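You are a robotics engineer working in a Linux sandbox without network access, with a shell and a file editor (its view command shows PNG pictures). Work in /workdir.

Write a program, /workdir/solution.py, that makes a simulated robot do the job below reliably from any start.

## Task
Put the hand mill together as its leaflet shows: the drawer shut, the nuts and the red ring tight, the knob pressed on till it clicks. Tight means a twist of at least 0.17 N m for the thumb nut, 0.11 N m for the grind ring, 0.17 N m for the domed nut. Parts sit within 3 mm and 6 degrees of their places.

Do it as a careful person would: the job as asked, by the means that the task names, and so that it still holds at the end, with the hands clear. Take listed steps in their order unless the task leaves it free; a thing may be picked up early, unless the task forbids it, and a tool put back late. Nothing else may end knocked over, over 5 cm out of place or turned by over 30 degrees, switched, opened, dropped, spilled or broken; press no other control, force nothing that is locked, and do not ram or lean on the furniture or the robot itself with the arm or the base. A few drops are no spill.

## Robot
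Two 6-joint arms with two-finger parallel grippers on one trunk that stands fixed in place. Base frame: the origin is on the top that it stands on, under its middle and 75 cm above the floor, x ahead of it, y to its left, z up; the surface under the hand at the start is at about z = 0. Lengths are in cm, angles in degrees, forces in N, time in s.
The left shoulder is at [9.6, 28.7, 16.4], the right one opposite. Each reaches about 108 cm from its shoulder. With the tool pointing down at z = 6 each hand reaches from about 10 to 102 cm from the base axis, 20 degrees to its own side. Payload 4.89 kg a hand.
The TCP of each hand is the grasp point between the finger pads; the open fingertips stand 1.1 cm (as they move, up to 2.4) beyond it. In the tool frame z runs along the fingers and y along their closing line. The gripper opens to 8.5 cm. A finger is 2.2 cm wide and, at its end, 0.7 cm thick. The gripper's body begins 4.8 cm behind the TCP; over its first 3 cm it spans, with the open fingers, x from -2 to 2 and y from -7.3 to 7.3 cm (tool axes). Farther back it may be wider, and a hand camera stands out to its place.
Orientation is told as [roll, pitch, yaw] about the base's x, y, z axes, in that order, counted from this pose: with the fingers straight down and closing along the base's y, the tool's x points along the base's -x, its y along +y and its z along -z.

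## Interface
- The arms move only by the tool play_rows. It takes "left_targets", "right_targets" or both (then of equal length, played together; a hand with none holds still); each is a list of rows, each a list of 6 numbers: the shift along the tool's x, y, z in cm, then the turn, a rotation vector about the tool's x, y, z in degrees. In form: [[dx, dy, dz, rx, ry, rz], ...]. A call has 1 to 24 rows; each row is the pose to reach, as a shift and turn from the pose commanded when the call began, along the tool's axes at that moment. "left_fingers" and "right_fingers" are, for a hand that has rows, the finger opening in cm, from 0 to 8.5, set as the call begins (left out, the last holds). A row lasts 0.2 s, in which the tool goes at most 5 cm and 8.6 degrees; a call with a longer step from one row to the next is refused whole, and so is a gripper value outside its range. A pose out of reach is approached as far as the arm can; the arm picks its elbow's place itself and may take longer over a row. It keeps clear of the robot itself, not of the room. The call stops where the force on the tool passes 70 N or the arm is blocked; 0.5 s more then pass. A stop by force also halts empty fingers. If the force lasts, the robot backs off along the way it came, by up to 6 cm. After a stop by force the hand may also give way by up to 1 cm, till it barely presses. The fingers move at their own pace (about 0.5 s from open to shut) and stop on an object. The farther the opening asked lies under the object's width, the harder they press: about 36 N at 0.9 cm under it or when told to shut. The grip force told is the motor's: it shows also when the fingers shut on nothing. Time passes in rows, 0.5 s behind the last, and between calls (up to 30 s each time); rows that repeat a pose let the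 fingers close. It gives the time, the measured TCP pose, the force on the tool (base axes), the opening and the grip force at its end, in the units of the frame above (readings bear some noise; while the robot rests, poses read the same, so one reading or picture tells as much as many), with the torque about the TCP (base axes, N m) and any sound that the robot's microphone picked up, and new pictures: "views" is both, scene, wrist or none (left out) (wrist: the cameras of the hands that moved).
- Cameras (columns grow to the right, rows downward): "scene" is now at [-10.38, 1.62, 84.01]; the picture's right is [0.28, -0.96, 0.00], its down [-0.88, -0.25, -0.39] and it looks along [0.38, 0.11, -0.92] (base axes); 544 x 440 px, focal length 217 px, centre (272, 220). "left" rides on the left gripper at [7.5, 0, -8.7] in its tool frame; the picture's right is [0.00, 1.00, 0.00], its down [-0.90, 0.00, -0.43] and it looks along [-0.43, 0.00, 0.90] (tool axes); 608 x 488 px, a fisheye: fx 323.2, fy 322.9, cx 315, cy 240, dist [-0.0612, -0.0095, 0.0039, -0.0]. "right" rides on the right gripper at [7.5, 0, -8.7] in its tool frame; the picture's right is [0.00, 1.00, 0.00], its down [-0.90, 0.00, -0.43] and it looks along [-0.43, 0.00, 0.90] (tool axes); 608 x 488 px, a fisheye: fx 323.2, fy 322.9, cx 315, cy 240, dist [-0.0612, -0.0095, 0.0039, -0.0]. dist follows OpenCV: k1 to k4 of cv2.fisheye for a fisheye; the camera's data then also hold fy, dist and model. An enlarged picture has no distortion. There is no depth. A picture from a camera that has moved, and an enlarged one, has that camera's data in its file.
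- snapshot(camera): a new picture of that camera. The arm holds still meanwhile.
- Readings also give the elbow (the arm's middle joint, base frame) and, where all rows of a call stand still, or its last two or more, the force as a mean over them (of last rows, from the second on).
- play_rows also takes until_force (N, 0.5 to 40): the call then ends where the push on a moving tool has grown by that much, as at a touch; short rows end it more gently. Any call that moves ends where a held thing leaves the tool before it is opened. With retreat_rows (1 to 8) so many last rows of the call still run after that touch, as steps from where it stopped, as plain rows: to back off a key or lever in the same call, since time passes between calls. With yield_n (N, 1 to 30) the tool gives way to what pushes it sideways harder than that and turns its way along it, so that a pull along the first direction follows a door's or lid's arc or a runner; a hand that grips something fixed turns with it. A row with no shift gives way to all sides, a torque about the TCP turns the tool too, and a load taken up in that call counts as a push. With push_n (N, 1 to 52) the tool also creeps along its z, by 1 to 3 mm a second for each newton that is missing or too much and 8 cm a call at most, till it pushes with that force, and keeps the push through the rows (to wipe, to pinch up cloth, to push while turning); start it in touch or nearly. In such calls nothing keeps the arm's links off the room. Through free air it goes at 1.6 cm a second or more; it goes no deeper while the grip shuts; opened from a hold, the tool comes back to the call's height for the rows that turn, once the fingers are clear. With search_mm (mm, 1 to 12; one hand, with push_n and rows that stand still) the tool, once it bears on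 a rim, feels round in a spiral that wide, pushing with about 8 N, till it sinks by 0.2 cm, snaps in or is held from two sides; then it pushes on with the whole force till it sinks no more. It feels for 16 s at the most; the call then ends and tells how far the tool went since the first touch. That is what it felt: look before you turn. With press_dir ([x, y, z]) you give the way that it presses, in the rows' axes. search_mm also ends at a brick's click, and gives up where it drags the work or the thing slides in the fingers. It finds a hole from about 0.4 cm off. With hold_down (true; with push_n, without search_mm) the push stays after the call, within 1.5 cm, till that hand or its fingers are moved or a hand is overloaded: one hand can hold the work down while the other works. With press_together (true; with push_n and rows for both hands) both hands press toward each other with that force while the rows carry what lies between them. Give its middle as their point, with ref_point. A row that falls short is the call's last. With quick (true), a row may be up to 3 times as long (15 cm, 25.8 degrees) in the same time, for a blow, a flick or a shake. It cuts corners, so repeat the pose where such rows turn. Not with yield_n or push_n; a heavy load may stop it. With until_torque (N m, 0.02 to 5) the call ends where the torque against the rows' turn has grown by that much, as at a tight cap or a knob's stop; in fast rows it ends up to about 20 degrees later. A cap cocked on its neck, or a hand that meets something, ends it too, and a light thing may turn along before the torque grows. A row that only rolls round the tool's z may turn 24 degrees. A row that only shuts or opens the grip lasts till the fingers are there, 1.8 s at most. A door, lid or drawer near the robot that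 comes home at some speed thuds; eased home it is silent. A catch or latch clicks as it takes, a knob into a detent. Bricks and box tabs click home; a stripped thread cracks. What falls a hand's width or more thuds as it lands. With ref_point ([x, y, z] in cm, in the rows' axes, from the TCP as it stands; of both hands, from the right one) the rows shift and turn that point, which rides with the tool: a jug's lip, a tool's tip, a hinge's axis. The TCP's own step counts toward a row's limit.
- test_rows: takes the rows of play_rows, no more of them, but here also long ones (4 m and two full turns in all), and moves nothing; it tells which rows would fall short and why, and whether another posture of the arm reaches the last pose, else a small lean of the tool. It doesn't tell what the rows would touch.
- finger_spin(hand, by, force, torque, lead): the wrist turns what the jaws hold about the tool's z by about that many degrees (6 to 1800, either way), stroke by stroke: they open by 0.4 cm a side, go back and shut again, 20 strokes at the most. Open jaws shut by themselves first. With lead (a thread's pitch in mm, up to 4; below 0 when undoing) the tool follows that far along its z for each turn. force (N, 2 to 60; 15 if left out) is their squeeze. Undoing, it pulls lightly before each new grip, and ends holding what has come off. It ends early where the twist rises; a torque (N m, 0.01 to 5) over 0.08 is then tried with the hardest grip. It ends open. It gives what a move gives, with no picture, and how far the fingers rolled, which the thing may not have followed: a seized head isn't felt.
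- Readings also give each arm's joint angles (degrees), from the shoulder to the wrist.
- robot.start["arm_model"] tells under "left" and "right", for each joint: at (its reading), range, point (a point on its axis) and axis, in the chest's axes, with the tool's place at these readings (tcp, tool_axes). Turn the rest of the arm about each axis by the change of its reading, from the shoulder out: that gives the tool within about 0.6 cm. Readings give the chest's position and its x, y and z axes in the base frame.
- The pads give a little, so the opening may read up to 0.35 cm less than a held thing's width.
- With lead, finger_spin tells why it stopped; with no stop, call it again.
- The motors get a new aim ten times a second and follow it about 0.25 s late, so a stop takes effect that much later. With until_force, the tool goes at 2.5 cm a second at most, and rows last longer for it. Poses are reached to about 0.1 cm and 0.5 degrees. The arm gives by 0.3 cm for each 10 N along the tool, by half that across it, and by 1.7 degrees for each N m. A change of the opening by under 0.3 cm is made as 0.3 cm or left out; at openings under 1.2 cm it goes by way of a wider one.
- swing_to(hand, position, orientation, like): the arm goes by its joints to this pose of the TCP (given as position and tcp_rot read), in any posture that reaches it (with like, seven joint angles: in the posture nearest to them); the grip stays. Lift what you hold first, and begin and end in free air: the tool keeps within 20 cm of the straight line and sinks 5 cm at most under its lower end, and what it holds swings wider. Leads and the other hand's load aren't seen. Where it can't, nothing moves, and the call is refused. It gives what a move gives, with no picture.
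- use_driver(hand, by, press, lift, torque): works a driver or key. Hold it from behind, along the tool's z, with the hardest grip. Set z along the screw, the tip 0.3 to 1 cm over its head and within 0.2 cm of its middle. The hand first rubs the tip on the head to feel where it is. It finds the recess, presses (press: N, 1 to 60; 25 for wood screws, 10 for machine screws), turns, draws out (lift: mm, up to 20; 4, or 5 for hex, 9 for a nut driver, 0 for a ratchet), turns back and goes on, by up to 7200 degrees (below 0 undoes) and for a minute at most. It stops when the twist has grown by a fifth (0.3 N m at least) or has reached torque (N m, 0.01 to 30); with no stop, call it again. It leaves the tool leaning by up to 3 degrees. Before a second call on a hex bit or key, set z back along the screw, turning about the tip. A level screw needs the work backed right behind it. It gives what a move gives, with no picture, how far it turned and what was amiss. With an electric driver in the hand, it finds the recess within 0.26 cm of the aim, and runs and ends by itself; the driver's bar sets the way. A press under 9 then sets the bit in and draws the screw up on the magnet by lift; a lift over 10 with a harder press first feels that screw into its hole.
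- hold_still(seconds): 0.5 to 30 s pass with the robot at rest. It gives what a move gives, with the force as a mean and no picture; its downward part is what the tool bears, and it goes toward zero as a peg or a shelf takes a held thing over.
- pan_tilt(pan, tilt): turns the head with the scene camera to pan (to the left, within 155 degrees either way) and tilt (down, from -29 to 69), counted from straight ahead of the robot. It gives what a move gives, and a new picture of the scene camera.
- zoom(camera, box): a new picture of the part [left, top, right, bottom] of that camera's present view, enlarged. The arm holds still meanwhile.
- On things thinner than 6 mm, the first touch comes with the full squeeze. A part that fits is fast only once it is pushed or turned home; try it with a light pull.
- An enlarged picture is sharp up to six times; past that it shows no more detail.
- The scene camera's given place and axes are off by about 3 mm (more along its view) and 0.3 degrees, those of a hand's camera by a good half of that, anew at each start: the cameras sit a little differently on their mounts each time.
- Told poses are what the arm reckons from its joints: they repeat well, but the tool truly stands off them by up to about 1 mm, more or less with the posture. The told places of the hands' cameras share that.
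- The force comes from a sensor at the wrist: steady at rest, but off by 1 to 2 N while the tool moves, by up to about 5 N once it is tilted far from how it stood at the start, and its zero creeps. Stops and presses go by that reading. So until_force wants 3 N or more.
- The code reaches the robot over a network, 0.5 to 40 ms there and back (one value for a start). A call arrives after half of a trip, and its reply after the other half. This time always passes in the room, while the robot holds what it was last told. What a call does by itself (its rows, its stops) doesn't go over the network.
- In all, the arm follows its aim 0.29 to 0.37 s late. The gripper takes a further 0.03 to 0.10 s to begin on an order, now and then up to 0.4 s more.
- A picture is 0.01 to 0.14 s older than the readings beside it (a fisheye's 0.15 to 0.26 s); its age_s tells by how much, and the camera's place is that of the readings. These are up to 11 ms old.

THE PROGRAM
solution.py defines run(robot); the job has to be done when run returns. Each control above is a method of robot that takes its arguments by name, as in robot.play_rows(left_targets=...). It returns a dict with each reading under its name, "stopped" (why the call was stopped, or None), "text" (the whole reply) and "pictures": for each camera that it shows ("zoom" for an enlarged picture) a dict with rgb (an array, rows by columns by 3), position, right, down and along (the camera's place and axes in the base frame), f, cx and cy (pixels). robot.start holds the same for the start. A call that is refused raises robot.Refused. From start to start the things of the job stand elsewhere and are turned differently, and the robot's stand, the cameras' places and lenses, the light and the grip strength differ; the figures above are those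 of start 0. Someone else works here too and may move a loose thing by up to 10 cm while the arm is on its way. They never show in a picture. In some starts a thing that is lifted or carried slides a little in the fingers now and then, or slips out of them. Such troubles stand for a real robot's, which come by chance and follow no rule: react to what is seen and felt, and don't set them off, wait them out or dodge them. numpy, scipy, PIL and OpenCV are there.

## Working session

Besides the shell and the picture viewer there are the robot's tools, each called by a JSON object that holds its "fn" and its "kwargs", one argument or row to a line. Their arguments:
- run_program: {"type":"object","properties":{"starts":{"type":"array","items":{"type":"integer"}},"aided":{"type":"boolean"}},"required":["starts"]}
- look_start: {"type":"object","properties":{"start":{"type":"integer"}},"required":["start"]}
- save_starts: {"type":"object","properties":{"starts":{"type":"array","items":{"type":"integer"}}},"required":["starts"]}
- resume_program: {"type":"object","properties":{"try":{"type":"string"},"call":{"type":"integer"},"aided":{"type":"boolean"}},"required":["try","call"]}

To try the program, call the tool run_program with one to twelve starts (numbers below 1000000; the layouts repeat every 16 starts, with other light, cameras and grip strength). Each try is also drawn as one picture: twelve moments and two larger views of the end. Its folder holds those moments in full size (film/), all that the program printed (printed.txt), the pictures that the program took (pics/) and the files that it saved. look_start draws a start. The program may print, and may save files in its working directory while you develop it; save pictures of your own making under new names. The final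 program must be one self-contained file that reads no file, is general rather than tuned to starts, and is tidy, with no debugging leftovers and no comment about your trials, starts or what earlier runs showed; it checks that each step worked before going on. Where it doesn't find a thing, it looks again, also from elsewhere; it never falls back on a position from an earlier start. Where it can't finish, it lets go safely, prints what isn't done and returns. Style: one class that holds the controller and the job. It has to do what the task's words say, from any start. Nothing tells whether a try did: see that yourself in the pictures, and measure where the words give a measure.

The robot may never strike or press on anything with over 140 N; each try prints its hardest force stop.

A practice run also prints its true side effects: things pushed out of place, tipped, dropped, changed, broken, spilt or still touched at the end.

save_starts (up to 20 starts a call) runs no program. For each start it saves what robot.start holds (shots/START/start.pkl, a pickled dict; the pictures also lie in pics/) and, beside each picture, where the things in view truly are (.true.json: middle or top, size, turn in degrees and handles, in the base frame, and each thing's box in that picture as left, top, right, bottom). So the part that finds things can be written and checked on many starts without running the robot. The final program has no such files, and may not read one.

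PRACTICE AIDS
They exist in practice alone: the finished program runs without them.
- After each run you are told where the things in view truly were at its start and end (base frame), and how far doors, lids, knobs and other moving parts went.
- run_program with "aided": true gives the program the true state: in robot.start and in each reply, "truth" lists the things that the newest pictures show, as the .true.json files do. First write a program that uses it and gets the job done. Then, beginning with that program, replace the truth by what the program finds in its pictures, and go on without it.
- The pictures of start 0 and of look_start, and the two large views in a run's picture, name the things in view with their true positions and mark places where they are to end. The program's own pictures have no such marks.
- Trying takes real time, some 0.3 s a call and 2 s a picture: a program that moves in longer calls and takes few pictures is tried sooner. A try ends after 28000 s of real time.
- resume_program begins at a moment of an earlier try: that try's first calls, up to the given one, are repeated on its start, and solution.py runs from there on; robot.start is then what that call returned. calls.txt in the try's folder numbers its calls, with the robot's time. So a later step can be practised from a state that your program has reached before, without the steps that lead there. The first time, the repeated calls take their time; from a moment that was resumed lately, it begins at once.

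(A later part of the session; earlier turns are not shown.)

```bash
cd /workdir; cat src/40_grip*
```

```text
    # ---------------------------------------------------------------- taking hold
    def station(self, hand, poses, width, opening, obstacles, others, limit):
        """The best of these tool poses to come straight down to, and its cost, if that is under the limit.
        The open hand has to clear the obstacles, or after several failures at most graze them,
        and the fingers should not shut on the others."""
        joints = joints_for(hand, poses)
        costs = np.nan_to_num(strain(joints) + np.abs(joints[:, 5] - self.joints(hand)[5]) / 900, nan=np.inf)
        order = [k for k in np.argsort(costs) if costs[k] < limit]
        shut = frame((0, 0, fingertip(width) - fingertip(opening)))
        best, arm, least = None, self.parked[OTHER[hand]].balls, 0.11 - 0.06 * max(self.failures - 2, 0)
        rooms = self.room(hand, joints_for(hand, poses[order] @ shut), opening, obstacles, None, arm)
        for k, room in zip(order, rooms):
            if room > least and costs[k] < limit:
                above = [shifted(poses[k], up * Z) for up in (0.6, 1.3, 2.2, 3.5, 5, 6.5, 8, 10, 12.5)]
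                room = self.room(hand, joints_for(hand, above), opening, obstacles, None, arm).min()
                beside = self.room(hand, joints[[k]], width, others)[0]
                cost = costs[k] + 4 * max(0.45 - room, 0) + 10 * max(0.1 - beside, 0)
                if room > least and cost < limit:
                    best, limit = poses[k], cost
        return best, np.inf if best is None else limit

    def plan(self, thing, goals, steepest=180, hands=HANDS, worst=MAKESHIFT):
        """A grip that serves both to take the thing and to set it down at one of the goals, or None."""
        starts, options = thing.pose @ likenesses(thing.kind), []
        for grip in grips_of(thing.kind):
            if abs(grip.lean) <= steepest and grip.cost < worst:
                ends = [(poses @ grip.pose) for poses in (starts, goals)]
                ends = [poses[poses[:, 2, 2] < (-0.45 if grip.cost < MAKESHIFT else -0.05)] for poses in ends]
                ends = [poses[(placed(poses, gripper_balls(round(grip.width, 1))[::3]) @ [0, 0, 1, -1]).min(1) > 0.1]
                        for poses in ends]
                if all(len(poses) for poses in ends):
                    slant = sum(angle(poses[:, :3, 2], -Z).min() for poses in ends)
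                    options.append((grip.cost + slant / 70 + self.whim(), grip, ends))
        obstacles = self.obstacles(), self.obstacles([thing.name])
        distaste = {hand: crossing(hand, thing.pose[:3, 3]) + 2 * self.whim() for hand in hands}
        best, lowest = None, np.inf
        for least, grip, ends in sorted(options, key=lambda option: option[0]):
            for hand, play in itertools.product(hands, (1.5, 0.7)):
                cost, found = least + (play < 1) * 0.7 + distaste[hand], {}
                openings = min(grip.width + play, 8.5), min(grip.width + 0.7, 8.5)
                for end in (0, 1) if len(starts) < len(goals) else (1, 0):
                    if cost < lowest:
                        found[end], more = self.station(hand, ends[end], grip.width, openings[end], obstacles[end],
                                                        obstacles[1], lowest - cost)
                        cost += more
                if cost < lowest:
                    best, lowest = Record(hand=hand, grip=grip, take=found[0], put=found[1], opening=openings[0]), cost
            if least > lowest - 0.4:
                break
        return best

    def take(self, thing, plan):
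        """Picks the thing up after a last look at it."""
        hand, grip = plan.hand, plan.grip
        self.park(OTHER[hand])
        self.travel(hand, shifted(plan.take, 6.5 * Z), plan.opening)
        view = self.picture(hand, carry(thing.pose, thing.form.corners))
        give = (0.3, 0.3, 0.02, 0.1, 0.1, 0 if thing.kind in BANDS else 2)
        pose, share = self.fit(thing.form, thing.pose, [view], give, (0.3, 0.15, 0.08, 0.06), self.screens(thing.name))
        self.trace("last look", thing, [view], pose, share)
        goal, thing.pose = pose @ inverse(thing.pose) @ plan.take, pose
        trouble = "is not where it was"
        if share > 0.25:
            self.glide(hand, shifted(goal, (min(thing.form.size, 2.0) + 1.0) * Z), 0.5, until_force=9)
            trouble = "was met too early"
            if not (self.glide(hand, goal, 0.4, until_force=9) and gap(self.tool(hand), goal)[0] > 0.25):
                self.set_fingers(hand, 0)
                off = abs(self.opening(hand) - grip.width + 0.05)
                trouble = "was missed" if off > min(0.35, grip.width / 2) else None
        if trouble:
            self.forget(thing)
            raise RuntimeError(f"the {thing.name} {trouble}")
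        thing.grip, thing.pinch, thing.width = inverse(grip.pose), grip.point, self.opening(hand)
        thing.home = goal @ thing.grip
        thing.grip[:3, 3] += (carry(inverse(self.tool(hand)) @ goal, carry(thing.grip, grip.point))
                              - carry(thing.grip, grip.point)) * [1, 0, 1]
        self.load[hand], thing.fitted = thing, False
        self.lift(hand)

    def lift(self, hand):
        """Takes what the hand has gripped straight up, as far as there is room."""
        thing = self.load[hand]
        heights = (1.5, 2.7) if thing.name == "case" else (1.5, 2.7, 4, 5.2, 6.5)
        shaft = [shifted(self.aim[hand], up * Z) for up in heights]
        room = self.room(hand, joints_for(hand, shaft, slack=4), thing.width, self.obstacles(), self.carried(hand),
                         self.body(OTHER[hand]))
        top = shaft[np.cumprod(room > min(room[0], 0.3) - 0.1).sum() - 1]
        self.way_out[hand] = top[:3, 3]
        if self.play(hand, [*line(self.aim[hand], shaft[0], 0.5), *line(shaft[0], top, 1.5), top]):
            raise RuntimeError(f"the {thing.name} did not come up")
        self.check_hold(hand)

    def holds(self, hand):
        return self.load[hand] is not None and self.opening(hand) > self.load[hand].width / 2

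    def check_hold(self, hand):
        """Looks how the thing sits in the fingers."""
        thing = self.load[hand]
        view = self.picture(hand, carry(self.tool(hand) @ thing.grip, thing.form.corners))
        pose, share = self.fit_load(thing, view)
        self.trace("in hand", thing, [view], pose, share, view.tool @ thing.grip, view.tool)
        least = 0.5 if thing.kind in ("drawer", "hopper", "bridge", "crank") else 0.2
        if share < least or self.opening(hand) < thing.width - 0.3:
            raise RuntimeError(f"the {thing.name} has slipped")
        thing.grip = inverse(view.tool) @ pose

    def fit_load(self, thing, view):
        """The pose of a held thing, which may have slid or swung between the pads, and the share of its edges seen."""
        form, start, axes, large = thing.form, view.tool @ thing.grip, view.tool[:3, :3], thing.form.size > 3
        give = (0.2, 0.02, 0.05, 0.1, 3 if large else 0.3, 0 if thing.kind in BANDS else 0.5)
        if thing.kind in ("case", "drawer"):
            give = (0.2, 0.1, 0.1, 3, 3, 2)
        pose, share = self.fit(form, start, [view], give, (0.3, 0.2, 0.1, 0.06, 0.05), (), axes, thing.pinch)
        swings = range(-14, 15, 2) if large else [0]
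        poses = [turned(start, swing * axes[:, 1], carry(start, thing.pinch)) for swing in swings]
        slides = grid_round((0, 0), 1.5 if thing.kind == "hopper" else (0.6, 0.4 * large), 0.08) @ axes.T[[0, 2, 1]]
        rough, = self.likeliest(form, poses, [view], (), 0.03, slides)
        slid = self.fit(form, rough, [view], give, (0.1, 0.06, 0.05), (), axes, thing.pinch)
        return slid if slid[1] > share + 0.1 else (pose, share)

    def let_go(self, hand, play=0.7):
        thing = self.load[hand]
        thing.pose, thing.grip, self.load[hand] = self.tool(hand) @ thing.grip, None, None
        self.set_fingers(hand, self.opening(hand) + play)

    def lower(self, hand, goal):
        """Takes the held part down through the goal till it meets something. Returns how far it stays above it."""
        thing = self.load[hand]
        for force in (4, 5, 6):
            self.glide(hand, shifted(goal, -0.9 * Z) @ inverse(thing.grip), 0.2, until_force=force)
            self.call("hold_still", seconds=0.5)
            if not self.holds(hand):
                raise RuntimeError(f"the {thing.name} has slipped")
            left = (self.tool(hand) @ thing.grip)[2, 3] - goal[2, 3]
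            self.brief(hand, f"lowered {thing.name} {left:.2f}")
            if left < 0.2:
                break
        return left

    def set_down(self, hand, pose):
        """Sets the hand's load on the table at about this pose, lets go and draws back, out of its way if it tips."""
        self.travel(hand, shifted(pose, 1.5 * Z) @ inverse(self.load[hand].grip))
        self.lower(hand, pose)
        self.let_go(hand)
        if 30 < tilt_of(pose) < 80:
            self.nudge(hand, -4 * self.aim[hand][:3, 2], 1.0)
        self.nudge(hand, 6 * Z, 1.5)
        self.way_out[hand] = None

    # ---------------------------------------------------------------- setting parts aside
    def standing(self, without):
        """The ground plan of the mast and of all else that stands on the table, as points."""
        points = np.vstack([self.obstacles(without).data, MAST[0, :3] + 6 * heading(np.arange(0, 360, 15))])
        return np.unique((points[points[:, 2] < 15] * [1, 1, 0] / 0.7).round(), axis=0) * 0.7

    def work_places(self, step):
        """Points of the table within easy reach, clear of the arms' shoulders."""
        places = grid_round((self.foot() - 18, self.things["board"].pose[1, 3] + 18), (18, 32), step)
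        return places[(np.linalg.norm(places[:, None, :2] - BASES[:, :2], axis=-1).min(1) > 30) & (places[:, 0] > 15)]

    def free_places(self, thing, count):
        """Five handy places for a part, spread over so many of the best."""
        places = self.work_places(2.0)
        free = np.minimum(cKDTree(self.standing([thing.name])).query(places)[0], bay_gaps(self.bay, places).min(0))
        costs = (np.linalg.norm(places - thing.pose[:3, 3], axis=1) / 12 + np.abs(places[:, 0] - 35) / 8
                 - 2 * np.minimum(free - thing.form.size, 4))
        return thinned(places[np.argsort(costs)[:count]], 5)[0]

    def plan_aside(self, thing):
        """A plan that sets a part upright on a free, handy place. As a step toward that it may lay the part
        on its side, or just carry it there as it lies."""
        tilted = tilt_of(thing.pose) > 5
        places = self.free_places(thing, 25 if tilted else 12)

        def goals(tilts, places=places, yaws=range(0, 360, 20)):
            return np.array([resting(thing.kind, *way) for way in itertools.product(tilts, yaws, places)])

        def righting(thing):
            axes = [Y] if thing.kind in BANDS else [X, -X, Y, -Y]
            tilts = (91.8,) if thing.kind == "spindle" else (0, 20) if thing.kind in BANDS else (0, 20, 45, 62)
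            plans = (self.plan(thing, goals(np.unique(np.multiply(tilt, axes), axis=0)), worst=np.inf)
                     for tilt in (tilts if tilted else tilts[:1]))
            return next(filter(None, plans), None)
        if (plan := righting(thing)) or not tilted:
            return plan
        if thing.kind in BANDS and tilt_of(thing.pose) > 70:
            for place, yaw in itertools.product(places, range(0, 360, 45)):
                side = goals([90 * Y], [place], [yaw])
                if (plan := self.plan(thing, side)) and righting(new_thing(thing.name, side[0])):
                    return plan
        tilt = tilt_of(thing.pose) * Y if thing.kind in BANDS else turn_of(thing.pose)
        return self.plan(thing, goals([tilt]), worst=np.inf)

    def shift(self, thing, plan):
        """Carries a thing to another place on the table, and sees how it has come to stand."""
        self.say("shift", thing.name, plan.hand, plan.grip.lean, show(plan.take), show(plan.put))
        self.take(thing, plan)
        self.set_down(plan.hand, plan.put @ inverse(plan.grip.pose))
        if thing.name == "case":
            self.find_mill(plan.hand, self.aim[plan.hand], carry(thing.pose, DECK * Z))
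        else:
            self.forget(thing)
            self.find(thing.name, [thing.pose])

    def ready(self, name, planner):
        """The part, and the planner's plan for it. A part that lies tilted or awkwardly is first set aside,
        or else a part that hems it in."""
        for _ in range(5):
            thing = self.located(name)
            self.survey_neighbour(thing)
            if plan := planner(thing):
                return thing, plan
            for part in self.loose_parts(carry(thing.pose, thing.form.middle)[:2], thing.form.size + 2):
                if plan := self.plan_aside(part):
                    self.shift(part, plan)
                    break
            else:
                self.forget(thing)
                raise RuntimeError(f"there is no way to take the {name}")
        raise RuntimeError(f"there is no way to bring the {name} to the mill")
```

```bash
cd /workdir; cat src/50_mount*; cat src/10_robot*
```

```text
    # ---------------------------------------------------------------- bringing parts to the mill
    def seats(self, name):
        """The poses, in the case's axes, in which the part may come to rest on the mill."""
        x, height, above, _ = PLACES[name]
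        yaw = self.crank_yaw if name in ("crank", "knob") else 0
        return frame(turn=yaw * Z) @ frame((x, 0, height + above)) @ likenesses(kind_of(name))

    def plan_seat(self, thing, hands=HANDS):
        """A plan to take the part to its place on the mill, or None. Only the spindle is taken however it lies."""
        if tilt_of(thing.pose) > 5 and thing.name != "spindle":
            return None
        steepest = 0 if thing.kind in (*THREADS, "knob") else 180
        goals = self.things["case"].pose @ self.seats(thing.name)
        return self.plan(thing, goals, steepest, hands) or self.plan(thing, goals)

    def find_mill(self, hand, near, key):
        """Looks at the mill from about this tool pose, so that the key point shows, and corrects the mill's pose."""
        case, load = self.things["case"], self.load[hand]
        marks = np.vstack([key + 0.7 * heading(np.arange(0, 360, 45)),
                           carry(case.pose, [(x, y, DECK) for x in (-6.4, 0, 6.4) for y in (-6.4, 0, 6.4)]),
                           carry(case.pose, [(x, 0, POST_TIP) for x in (-POST, POST)])])
        obstacles, other, best, lowest = self.obstacles(), self.body(OTHER[hand]), None, np.inf
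        for up, back in itertools.product((0, 3, 6, 10, 15), range(-12, 13, 3)):
            pose = shifted(near, up * Z - back * unit(near[:3, 0] * [1, 1, 0]))
            view = Record(**{**vars(self.lens[hand]), "pose": pose @ HAND_CAMERA})
            view.balls = placed(pose, gripper_balls(round(self.opening(hand), 1))[:-8])
            seen = self.in_sight(view, marks, [(load.form, pose @ load.grip, 0.3)] if load else [])
            cost = 3 * (1 - seen[:8].mean()) + 2 * (1 - seen[8:].mean()) + (up + abs(back)) / 25
            cost += self.over_mill(hand, pose) + self.whim() / 2
            if cost < lowest and self.room(hand, joints_for(hand, [pose]), self.opening(hand), obstacles,
                                           self.carried(hand), other)[0] > 0.8:
                best, lowest = pose, cost
        if best is None or not self.travel(hand, best, needed=False):
            if load or not self.look(marks, 28, hands=[hand]):
                raise RuntimeError(f"the {hand} hand gets to no place to see the mill from")
        self.fit_mill(self.picture(hand, marks))

    def fit_mill(self, view):
        """Corrects the poses of the mill and of the spindle in it by a picture."""
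        case, screens = self.things["case"], self.screens("case")
        give, reaches = (0.5, 0.5, 0.03, 0.03, 0.03, 2), (0.9, 0.6, 0.35, 0.2, 0.12, 0.08, 0.06)
        pose, share = self.fit(case.form, flat(case.pose), [view], give, reaches, screens)
        if share < 0.45:
            poses = [flat(case.pose) @ frame(turn=yaw * Z) for yaw in range(-18, 19, 2)]
            screens = self.screens("case", *PLACES)
            rough, = self.likeliest(case.form, poses, [view], screens, 0.12, grid_round((0, 0), 2.4, 0.2))
            moved = self.fit(case.form, rough, [view], give, reaches[2:], screens)
            pose, share = moved if moved[1] > max(share + 0.1, 0.4) else (pose, share)
        self.trace("mill", case, [view], pose, share)
        if share < 0.25:
            self.forget(case)
            raise RuntimeError("the mill is not where it was")
        self.move_case(pose)
        if "spindle" in self.fitted():
            self.fit_spindle(view)

    def fit_spindle(self, view):
        """Sees how the spindle leans in its bushing. Once the bridge guides it, it can hardly lean."""
        spindle, guided = self.things["spindle"], "bridge" in self.fitted()
        upright = flat(self.things["case"].pose, PLACES["spindle"][1])
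        give, reaches = (0.03, 0.03, 0.02, 1.5, 1.5, 0), (0.6, 0.4, 0.25, 0.15, 0.08, 0.06)[2 * guided:]
        pose, share = self.fit(spindle.form, upright, [view], give, reaches, self.screens("spindle"), about=0.5 * Z)
        self.trace("tip", spindle, [view], pose, share)
        if share > 0.3 and tilt_of(pose) < (0.8 if guided else 3):
            spindle.pose = pose
        elif guided:
            spindle.pose = upright

    def find_crank(self, hand):
        """Looks which way the crank points."""
        crank, case = self.things["crank"], self.things["case"]
        view = self.picture(hand, carry(crank.pose, crank.form.corners))
        poses = [turned(crank.pose, yaw * Z, crank.pose[:3, 3]) for yaw in range(-20, 21)]
        pose, = self.likeliest(crank.form, poses, [view], self.screens("crank"), 0.08)
        give, reaches = (0.05, 0.05, 0.05, 0.3, 0.5, 3), (0.3, 0.2, 0.1, 0.06)
        pose, share = self.fit(crank.form, pose, [view], give, reaches, self.screens("crank"))
        self.trace("crank", crank, [view], pose, share)
        if share < 0.25:
            raise RuntimeError("the crank is not where it was")
        crank.pose, self.crank_yaw = pose, wrap(yaw_of(pose) - yaw_of(case.pose))

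    def settle(self, hand, goal):
        """Lowers the held part to the goal. Where it bears on a rim, it is stirred under a light push, then made
        to feel round for its hole. Returns how far it stays above the goal."""
        left = self.lower(hand, goal)
        for stir, search in ((0.12 * heading(np.arange(0, 720, 60)), {}), ([0 * Z], {"search_mm": 3})):
            if left > 0.28:
                start = self.aim[hand]
                self.play(hand, [*(shifted(start, by) for by in stir), start], push_n=8, **search,
                          press_dir=[float(v) for v in -start[2, :3]])
                self.brief(hand, "felt")
                drift = (self.aim[hand] - start)[:3, 3] * [1, 1, 0]
                goal, self.way_out[hand] = shifted(goal, drift), self.way_out[hand] + drift
                left = self.lower(hand, goal)
        return left

    def bring(self, name, hands=HANDS):
        """Takes the part and lowers it onto its place on the mill. Returns the hand, which still holds it."""
        thing, plan = self.ready(name, functools.partial(self.plan_seat, hands=hands))
        case, (_, _, above, entry) = self.things["case"], PLACES[name]
        hand, seat = plan.hand, inverse(case.pose) @ plan.put @ inverse(plan.grip.pose)
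        self.say("plan", name, hand, "lean", plan.grip.lean, "cost", plan.grip.cost, show(plan.take), show(plan.put))
        self.take(thing, plan)
        for _ in range(2):
            top = shifted(case.pose @ seat, (entry - seat[2, 3]) * Z)
            self.find_mill(hand, shifted(top, 2 * Z) @ inverse(thing.grip), top[:3, 3])
            self.check_hold(hand)
            goal = case.pose @ seat
            if name == "knob":
                self.find_crank(hand)
                goal[:2, 3] = carry(self.things["crank"].pose, (CRANK_ARM, 0, 2))[:2]
            top = shifted(goal, (entry + 0.4 - seat[2, 3]) * Z)
            if entry == SPINDLE_TIP:
                top[:2, 3] = carry(self.things["spindle"].pose, 12.8 * Z)[:2]
            self.travel(hand, shifted(top, Z) @ inverse(thing.grip))
            self.glide(hand, top @ inverse(thing.grip), 0.5)
            left = self.settle(hand, goal)
            astray = np.linalg.norm((self.tool(hand) @ thing.grip - goal)[:2, 3])
            if -(0.9 if name == "knob" else 0.3 if thing.kind in THREADS else 0.3 + above) < left < 0.28 and astray < 0.6:
                return hand
            self.back_out(hand)
        raise RuntimeError(f"the {name} does not go onto its place")

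    def leave(self, hand, height):
        """Lets go of the part, which then sits at this height on the mill, and draws back."""
        thing = self.load[hand]
        self.let_go(hand)
        thing.pose, thing.fitted = flat(thing.pose, height), True
        self.back_out(hand)

    def sits(self, name, least):
        """Looks from up to three sides whether at least this share of the part's edges shows at its place
        on the mill, and notes the part there if so. The crank may droop and swing a little."""
        case, form, views = self.things["case"], SHAPES[kind_of(name)], []
        seat, above = self.seats(name)[0], PLACES[name][2]
        swings = itertools.product(range(-8, 9, 2), (0, 4, 8, 12)) if name == "crank" else [(0, 0)]
        seats = [seat @ frame(turn=yaw * Z) @ frame(turn=droop * Y) for yaw, droop in swings]
        shifts = np.vstack([grid_round((0, 0), 0.25, 0.06) + up * Z for up in np.arange(-0.1 - above, 0.25, 0.1)])
        for _ in range(3):
            if not (view := self.look(carry(case.pose @ seat, form.corners), 22 + form.size, [name], views)):
                break
            views.append(view)
            self.fit_mill(self.picture(view.camera, carry(case.pose, case.form.corners)))
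            pose, = self.likeliest(form, case.pose @ seats, [view], self.screens(name), 0.03, shifts)
            pose, share = self.fit(form, pose, [view], (0.05, 0.05, 0.05, 1, 1, 0), (0.08, 0.06), self.screens(name))
            self.trace("sits", new_thing(name, case.pose @ seat), [view], pose, share)
            if share > least:
                height = PLACES[name][1] + above * (kind_of(name) in THREADS)
                self.things.setdefault(name, new_thing(name, flat(pose, height))).fitted = True
                return True
        return False

    def put_on(self, name):
        """Puts the part on the mill unless it is there, and sees that it stays."""
        if not self.located(name).fitted:
            self.leave(self.bring(name), PLACES[name][1])
            if not self.sits(name, 0.42):
                self.forget(self.things[name])
                raise RuntimeError(f"the {name} has not stayed in its place")

    # ---------------------------------------------------------------- the drawer
    def pusher(self, y):
        """The pose in which the corner of the shut fingers stands at this y before the case, at the drawer's knob."""
        case = self.things["case"].pose
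        return hand_pose(carry(case, (0, y, FLOOR + 1.8)), yaw_of(case) + 90, -20) @ frame((1.05, 0, -2.3))

    def pushing_hand(self):
        """A hand that has room to push the drawer shut, or None."""
        for hand in sorted(HANDS, key=self.is_parked):
            joints = joints_for(hand, [self.pusher(y) for y in (-14, -11, -8)])
            if self.room(hand, joints, 0, self.obstacles(["drawer"]), None, self.parked[OTHER[hand]].balls).min() > 0.3:
                return hand
        return None

    def plan_drawer(self, drawer):
        """A plan to take the drawer and slide it into the case, or None."""
        case = self.things["case"].pose
        plan = self.plan(drawer, case @ frame((0, -5.2, FLOOR + 0.2))[None])
        if plan:
            joints = joints_for(plan.hand, [shifted(plan.put, -back * case[:3, 1]) for back in (3.4, 6.8)])
            other = self.parked[OTHER[plan.hand]].balls
            if self.room(plan.hand, joints, 0.4, self.obstacles(["drawer"]), None, other).min() > 0.3:
                return plan
        return None

    def insert_drawer(self):
        """Carries the drawer by a side wall as far into the case as the fingers allow."""
        drawer, plan = self.ready("drawer", self.plan_drawer)
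        hand, case = plan.hand, self.things["case"]
        self.say("plan drawer", hand, "lean", plan.grip.lean, show(plan.take), show(plan.put))

        def at(y, up=0):
            return case.pose @ frame((0, y, FLOOR + 0.2 + up)) @ inverse(drawer.grip)
        self.take(drawer, plan)
        for _ in range(3):
            self.find_mill(hand, at(-12, 8), carry(case.pose, (0, -6.4, DECK)))
            self.travel(hand, at(-12))
            self.check_hold(hand)
            self.glide(hand, at(-12))
            for force in (4, 4.5, 5):
                self.glide(hand, at(-5.2), 0.3, until_force=force)
                self.brief(hand, "drawer in")
                if gap(self.tool(hand), at(-5.2))[0] < 0.4:
                    self.fit_mill(self.picture(hand, carry(case.pose, case.form.corners)))
                if gap(self.tool(hand), at(-5.2))[0] < 0.4 and self.holds(hand):
                    self.let_go(hand, 1.2)
                    drawer.fitted = True
                    self.nudge(hand, 10 * Z, 2)
                    self.way_out[hand] = None
                    return
            self.back_out(hand)
        raise RuntimeError("the drawer does not go into the case")

    def drawer_gap(self, hand):
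        """Looks how far the drawer and its knob stand out of the shut place. Unless they show clearly,
        they count as far out."""
        drawer, case = self.things["drawer"], self.things["case"]
        self.find_mill(hand, shifted(self.pusher(-14), 6 * Z), carry(case.pose, (0, -6.4, 3)))
        view = self.picture(hand, carry(case.pose, [(x, y, z) for x in (-6, 6) for y in (-13, -5) for z in (0, 6)]))
        gaps, forms = np.arange(0, 6.5, 0.1), (drawer.form, shape(*drawer.form.solids[-2:]))
        poses = [case.pose @ DRAWER_SHUT @ frame(-out * Y) for out in gaps]
        scores = [sum(self.agreement(form, pose, [view], self.screens("drawer"), 0.04)[0] for form in forms)
                  for pose in poses]
        best = np.argmax(scores) if max(scores) > 0.33 else -1
        self.trace("drawer gap", drawer, [view], poses[best], max(scores))
        drawer.pose = poses[best]
        return gaps[best]

    def shut_drawer(self):
        """Pushes the drawer by its knob till it is seen to be shut."""
        hand = self.pushing_hand() or min(HANDS, key=lambda hand: self.is_parked(hand) + 3 * self.whim())
        self.park(OTHER[hand])
        for _ in range(3):
            out = self.drawer_gap(hand)
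            if out < 0.15:
                return
            if self.pushing_hand() != hand:
                raise RuntimeError("there is no room to push the drawer")
            self.travel(hand, self.pusher(-8.5 - out), 0)
            self.glide(hand, self.pusher(-7.6), 0.3, until_force=8)
            self.glide(hand, self.pusher(-6.75), 0.1, until_force=8)
            self.brief(hand, "pushed")
            self.things["drawer"].pose = self.things["case"].pose @ DRAWER_SHUT
            self.back_out(hand)
        raise RuntimeError("the drawer does not shut")

class MillBuilder:
    """The controller of both arms, and the job."""

    def __init__(self, robot):
        self.robot, self.now = robot, robot.start
        self.aim = {hand: self.tool(hand) for hand in HANDS}
        self.load = dict.fromkeys(HANDS)
        self.mount = {camera: np.eye(4) for camera in (*HANDS, "scene")}
        self.grey = {camera: np.full(3, 105.0) for camera in self.mount}
        self.lens = {camera: self.view_of(camera, shot) for camera, shot in robot.start["pictures"].items()}
        self.parked = {hand: drawn_back(hand, min(self.joints(hand)[0], 0)) for hand in HANDS}
        self.way_out, self.stops = dict.fromkeys(HANDS), {hand: [] for hand in HANDS}
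        self.things, self.last_seen, self.empty = {}, {}, {}
        self.walls, self.clutter, self.right_edge = np.zeros((0, 3)), np.zeros((0, 3)), np.inf
        self.bay, self.crank_yaw, self.heard = None, 0, ""
        self.failures, self.random = 0, np.random.default_rng(0)

    def whim(self, count=None):
        """Random costs that grow once a step has failed twice, so that the next try goes another way."""
        return self.random.uniform(0, 0.7 * max(self.failures - 1, 0), count)

    # ---------------------------------------------------------------- readings and plain moves
    def call(self, control, **arguments):
        reply = getattr(self.robot, control)(**arguments)
        self.heard += "".join(row for row in reply["text"].splitlines() if row.startswith("heard"))
        if "left_position" in reply:
            self.now = reply
        return reply

    def tool(self, hand):
        turn = Rotation.from_euler("xyz", self.now[hand + "_tcp_rot"], degrees=True).as_matrix()
        return frame(self.now[hand + "_position"], turn * [-1, 1, -1])

    def joints(self, hand):
        return np.delete(self.now[hand + "_joint angles"], 2)

    def opening(self, hand):
        return float(np.clip(self.now[hand + "_opening"], 0, 8.5))

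    def force(self, hand):
        return np.array(self.now[hand + "_ft_force"])

    def play(self, hand, poses, fingers=None, **options):
        """Takes the tool through the poses. Returns why it stopped early, or None."""
        if fingers is not None:
            options[hand + "_fingers"] = float(np.clip(fingers, 0, 8.5))
        for first in range(0, len(poses), 24):
            steps = inverse(self.aim[hand]) @ np.array(poses[first:first + 24])
            rows = [[*map(float, step[:3, 3]), *map(float, turn_of(step))] for step in steps]
            stopped = self.call("play_rows", **{hand + "_targets": rows}, **options)["stopped"]
            goal, there = self.aim[hand] @ steps[-1], self.tool(hand)
            arrived = not stopped and "push_n" not in options and np.less(gap(goal, there), (0.5, 2)).all()
            self.aim[hand] = between(there, goal, 0.7) if arrived else there
            if stopped:
                return stopped
        return None

    def glide(self, hand, goal, step=4.0, **options):
        return self.play(hand, [*line(self.aim[hand], goal, step), goal], **options)

    def nudge(self, hand, by, step=4.0, **options):
        return self.glide(hand, shifted(self.aim[hand], by), step, **options)

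    def set_fingers(self, hand, opening):
        self.play(hand, [self.aim[hand]] * 3, opening)

    # ---------------------------------------------------------------- keeping clear
    def body(self, hand):
        """The balls of an arm as it stands."""
        gripper = placed(self.tool(hand), gripper_balls(round(self.opening(hand), 1)))
        return np.vstack([gripper, arm_at(hand, self.joints(hand))[1]])

    def obstacles(self, without=()):
        clouds = [carry(thing.pose, thing.form.cloud) for name, thing in self.things.items()
                  if name not in without and thing.grip is None]
        return cKDTree(np.vstack([self.walls, self.clutter, *clouds]), balanced_tree=False, compact_nodes=False)

    def room(self, hand, joints, opening, obstacles, load=None, other=None):
        """How much room the hand, its arm and its load have at these joint angles, 2.5 cm at the most."""
        room, valid = np.full(len(joints), -9.0), np.isfinite(joints).all(-1)
        if not valid.any():
            return room
        poses, arm = arm_at(hand, joints[valid])
        gripper = gripper_balls(round(opening, 1))
        gripper = gripper + np.outer(0.05 * np.maximum(-gripper[:, 2] - 2, 0), [0, 0, 0, 1])
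        small, large = placed(poses, gripper[gripper[:, 3] < 1.3]), placed(poses, gripper[gripper[:, 3] >= 1.3])
        held, rooms = [] if load is None else [placed(poses, load)], [np.full(len(poses), 2.5)]
        for balls in (small, large, *held, arm + ARM_BERTH):
            near = obstacles.query(balls[..., :3], distance_upper_bound=balls[..., 3].max() + 2.5)[0]
            rooms.append((np.minimum(near, balls[..., 2]) - balls[..., 3]).min(1))
        hand_balls = np.concatenate([small[:, ::5], large[:, ::2], *held], 1)
        moving = np.concatenate([hand_balls, arm[:, SHOULDER_BALLS:]], 1)
        beside = BASES if other is None else np.vstack([BASES, other[other[:, 3] > 0.5][::2]])
        rooms += [apart(moving, MAST) + 1.0, apart(moving, beside) - 2.4, apart(hand_balls, arm[:, :UPPER_BALLS]) - 2.2]
        room[valid] = np.min(rooms, 0)
        return room

    def carried(self, hand):
        """The balls of what the hand holds, in the tool's axes."""
        thing = self.load[hand]
        return None if thing is None else placed(thing.grip, load_balls(thing.kind))

    def over_mill(self, hand, poses):
        """How much, from 0 to 1, the hand's load hangs over the mill, where a fall would do most harm."""
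        if self.load[hand] is None:
            return 0.0
        return 1 - ramp(np.linalg.norm((poses - self.things["case"].pose)[..., :2, 3], axis=-1), 5, 11)

    @staticmethod
    def shaft(hand, pose, room_on):
        """Joint angles, each with its room, that lead straight up from the pose, or aside from what hangs over it."""
        def step_to(steps, least):
            way = joints_for(hand, [shifted(pose, step) for step in steps], slack=4)
            room = room_on(way)
            return room.max() > least and (steps[room.argmax()], way[room.argmax()], room.max())
        stops, found = [], step_to([0 * Z], -8)
        while found and len(stops) < 21:
            pose, stops = shifted(pose, found[0]), [*stops, found[1:]]
            found = (step_to([1.5 * Z], min(stops[0][1], 0.15) - 0.12)
                     or step_to(1.2 * heading(np.arange(0, 360, 45)), stops[-1][1] + 0.1))
        return stops

    def route(self, hand, goal, opening):
        """Joint angles that lead to the goal: straight up, across, straight down. None if no way is clear.
        The fingers take up the opening on the way."""
        obstacles, other, load = self.obstacles(), self.body(OTHER[hand]), self.carried(hand)
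        marks = np.array([[0, 0, 0, 0], [7, 0, -9, 0], [0, 6, -6, 0]])

        def room_on(way, openings=frozenset([opening, self.opening(hand)])):
            return np.min([self.room(hand, way, width, obstacles, load, other) for width in openings], 0)

        def allowed(way, ends, growth):
            """The room to ask for on the way: what there is at its ends, and more with the distance from them."""
            places = placed(arm_at(hand, np.vstack([way, *(end[0] for end in ends)]))[0], marks)
            return np.min([room - 0.1 + growth * np.linalg.norm(places[:-2] - place, axis=-1).max(1)
                           for (_, room), place in zip(ends, places[-2:])], 0)
        shafts = self.shaft(hand, self.aim[hand], room_on), self.shaft(hand, goal, lambda way: room_on(way, [opening]))
        stops = [{min(k, len(shaft) - 1) for k in (0, 2, 5, 9, 14, 20) if shaft} for shaft in shafts]
        bends = np.vstack([np.zeros(6), np.outer((1, 2), (8, -14, 6, -8, 0, 0)),
                           np.random.default_rng(0).normal((-5, -10, -5, 0, 0, 0), (18, 12, 15, 15, 10, 25), (30, 6))])
        options = []
        for i, j, k in itertools.product(*stops, range(len(bends))):
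            first, last = shafts[0][i][0], shafts[1][j][0]
            middle = (first + last) / 2 + bends[k]
            if np.less(JOINT_RANGE[0], middle).all() and np.less(middle, JOINT_RANGE[1]).all():
                length = np.abs([first - middle, last - middle]).max(1).sum()
                options.append((2 * (i + j + k) + length, i, j, middle))
        best, lowest = None, np.inf
        for tried, (cost, i, j, middle) in enumerate(sorted(options, key=lambda option: option[0])):
            if cost >= lowest or (best is not None and tried > 60):
                break
            tops = shafts[0][i], shafts[1][j]
            way = np.vstack([np.linspace(a, b, int(np.abs(a - b).max() / 2.5) + 2)
                             for a, b in itertools.pairwise([tops[0][0], middle, tops[1][0]])])
            least = np.minimum(allowed(way, tops, 0.15), 0.8)
            if (room_on(way[2::5]) > least[2::5]).all() and ((room := room_on(way)) > least).all():
                cost += 40 * max((np.minimum(allowed(way, (shafts[0][0], shafts[1][0]), 0.1), 2.5) - room).max(), 0)
                cost += 8 * np.sum(self.over_mill(hand, arm_at(hand, way)[0]))
                if cost < lowest:
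                    rise, fall = ([joints for joints, _ in shaft[:k + 1]] for shaft, k in zip(shafts, (i, j)))
                    best, lowest = np.vstack([rise, way, fall[::-1]]), cost
        return best

    def travel(self, hand, goal, fingers=None, needed=True):
        """Goes to the goal through free air. Unless it is needed, it may return False for want of a way."""
        way = self.route(hand, goal, self.opening(hand) if fingers is None else fingers)
        if way is None:
            if needed:
                raise RuntimeError(f"the {hand} hand has no clear way")
            return False
        poses, rows = arm_at(hand, way)[0], [self.aim[hand]]
        for pose, following in itertools.pairwise(poses):
            if np.greater(gap(rows[-1], following), (4.5, 7)).any():
                rows += list(line(rows[-1], pose, 4.5))
        rows += [*line(rows[-1], goal, 2.5), goal]
        self.way_out[hand] = None
        self.stops[hand].append(rows[0])
        stopped = self.play(hand, rows[1:], fingers)
        if stopped or np.greater(gap(self.tool(hand), goal), (1, 4)).any():
            raise RuntimeError(f"the {hand} hand did not arrive: {stopped}")
        self.way_out[hand] = goal[:3, 3]
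        return True

    def back_out(self, hand):
        """Goes straight back to where the hand's last travel ended."""
        if self.way_out[hand] is not None:
            self.nudge(hand, self.way_out[hand] - self.aim[hand][:3, 3], 1.2)

    def is_parked(self, hand):
        return gap(self.tool(hand), self.parked[hand].pose)[0] < 3

    def park(self, hand):
        """Draws the hand back. If no way leads there, it first returns to the stops that it came by."""
        stops = self.stops[hand][-4:]
        while not (self.is_parked(hand) or self.travel(hand, self.parked[hand].pose, needed=not stops)):
            self.travel(hand, stops.pop(), needed=False)
```

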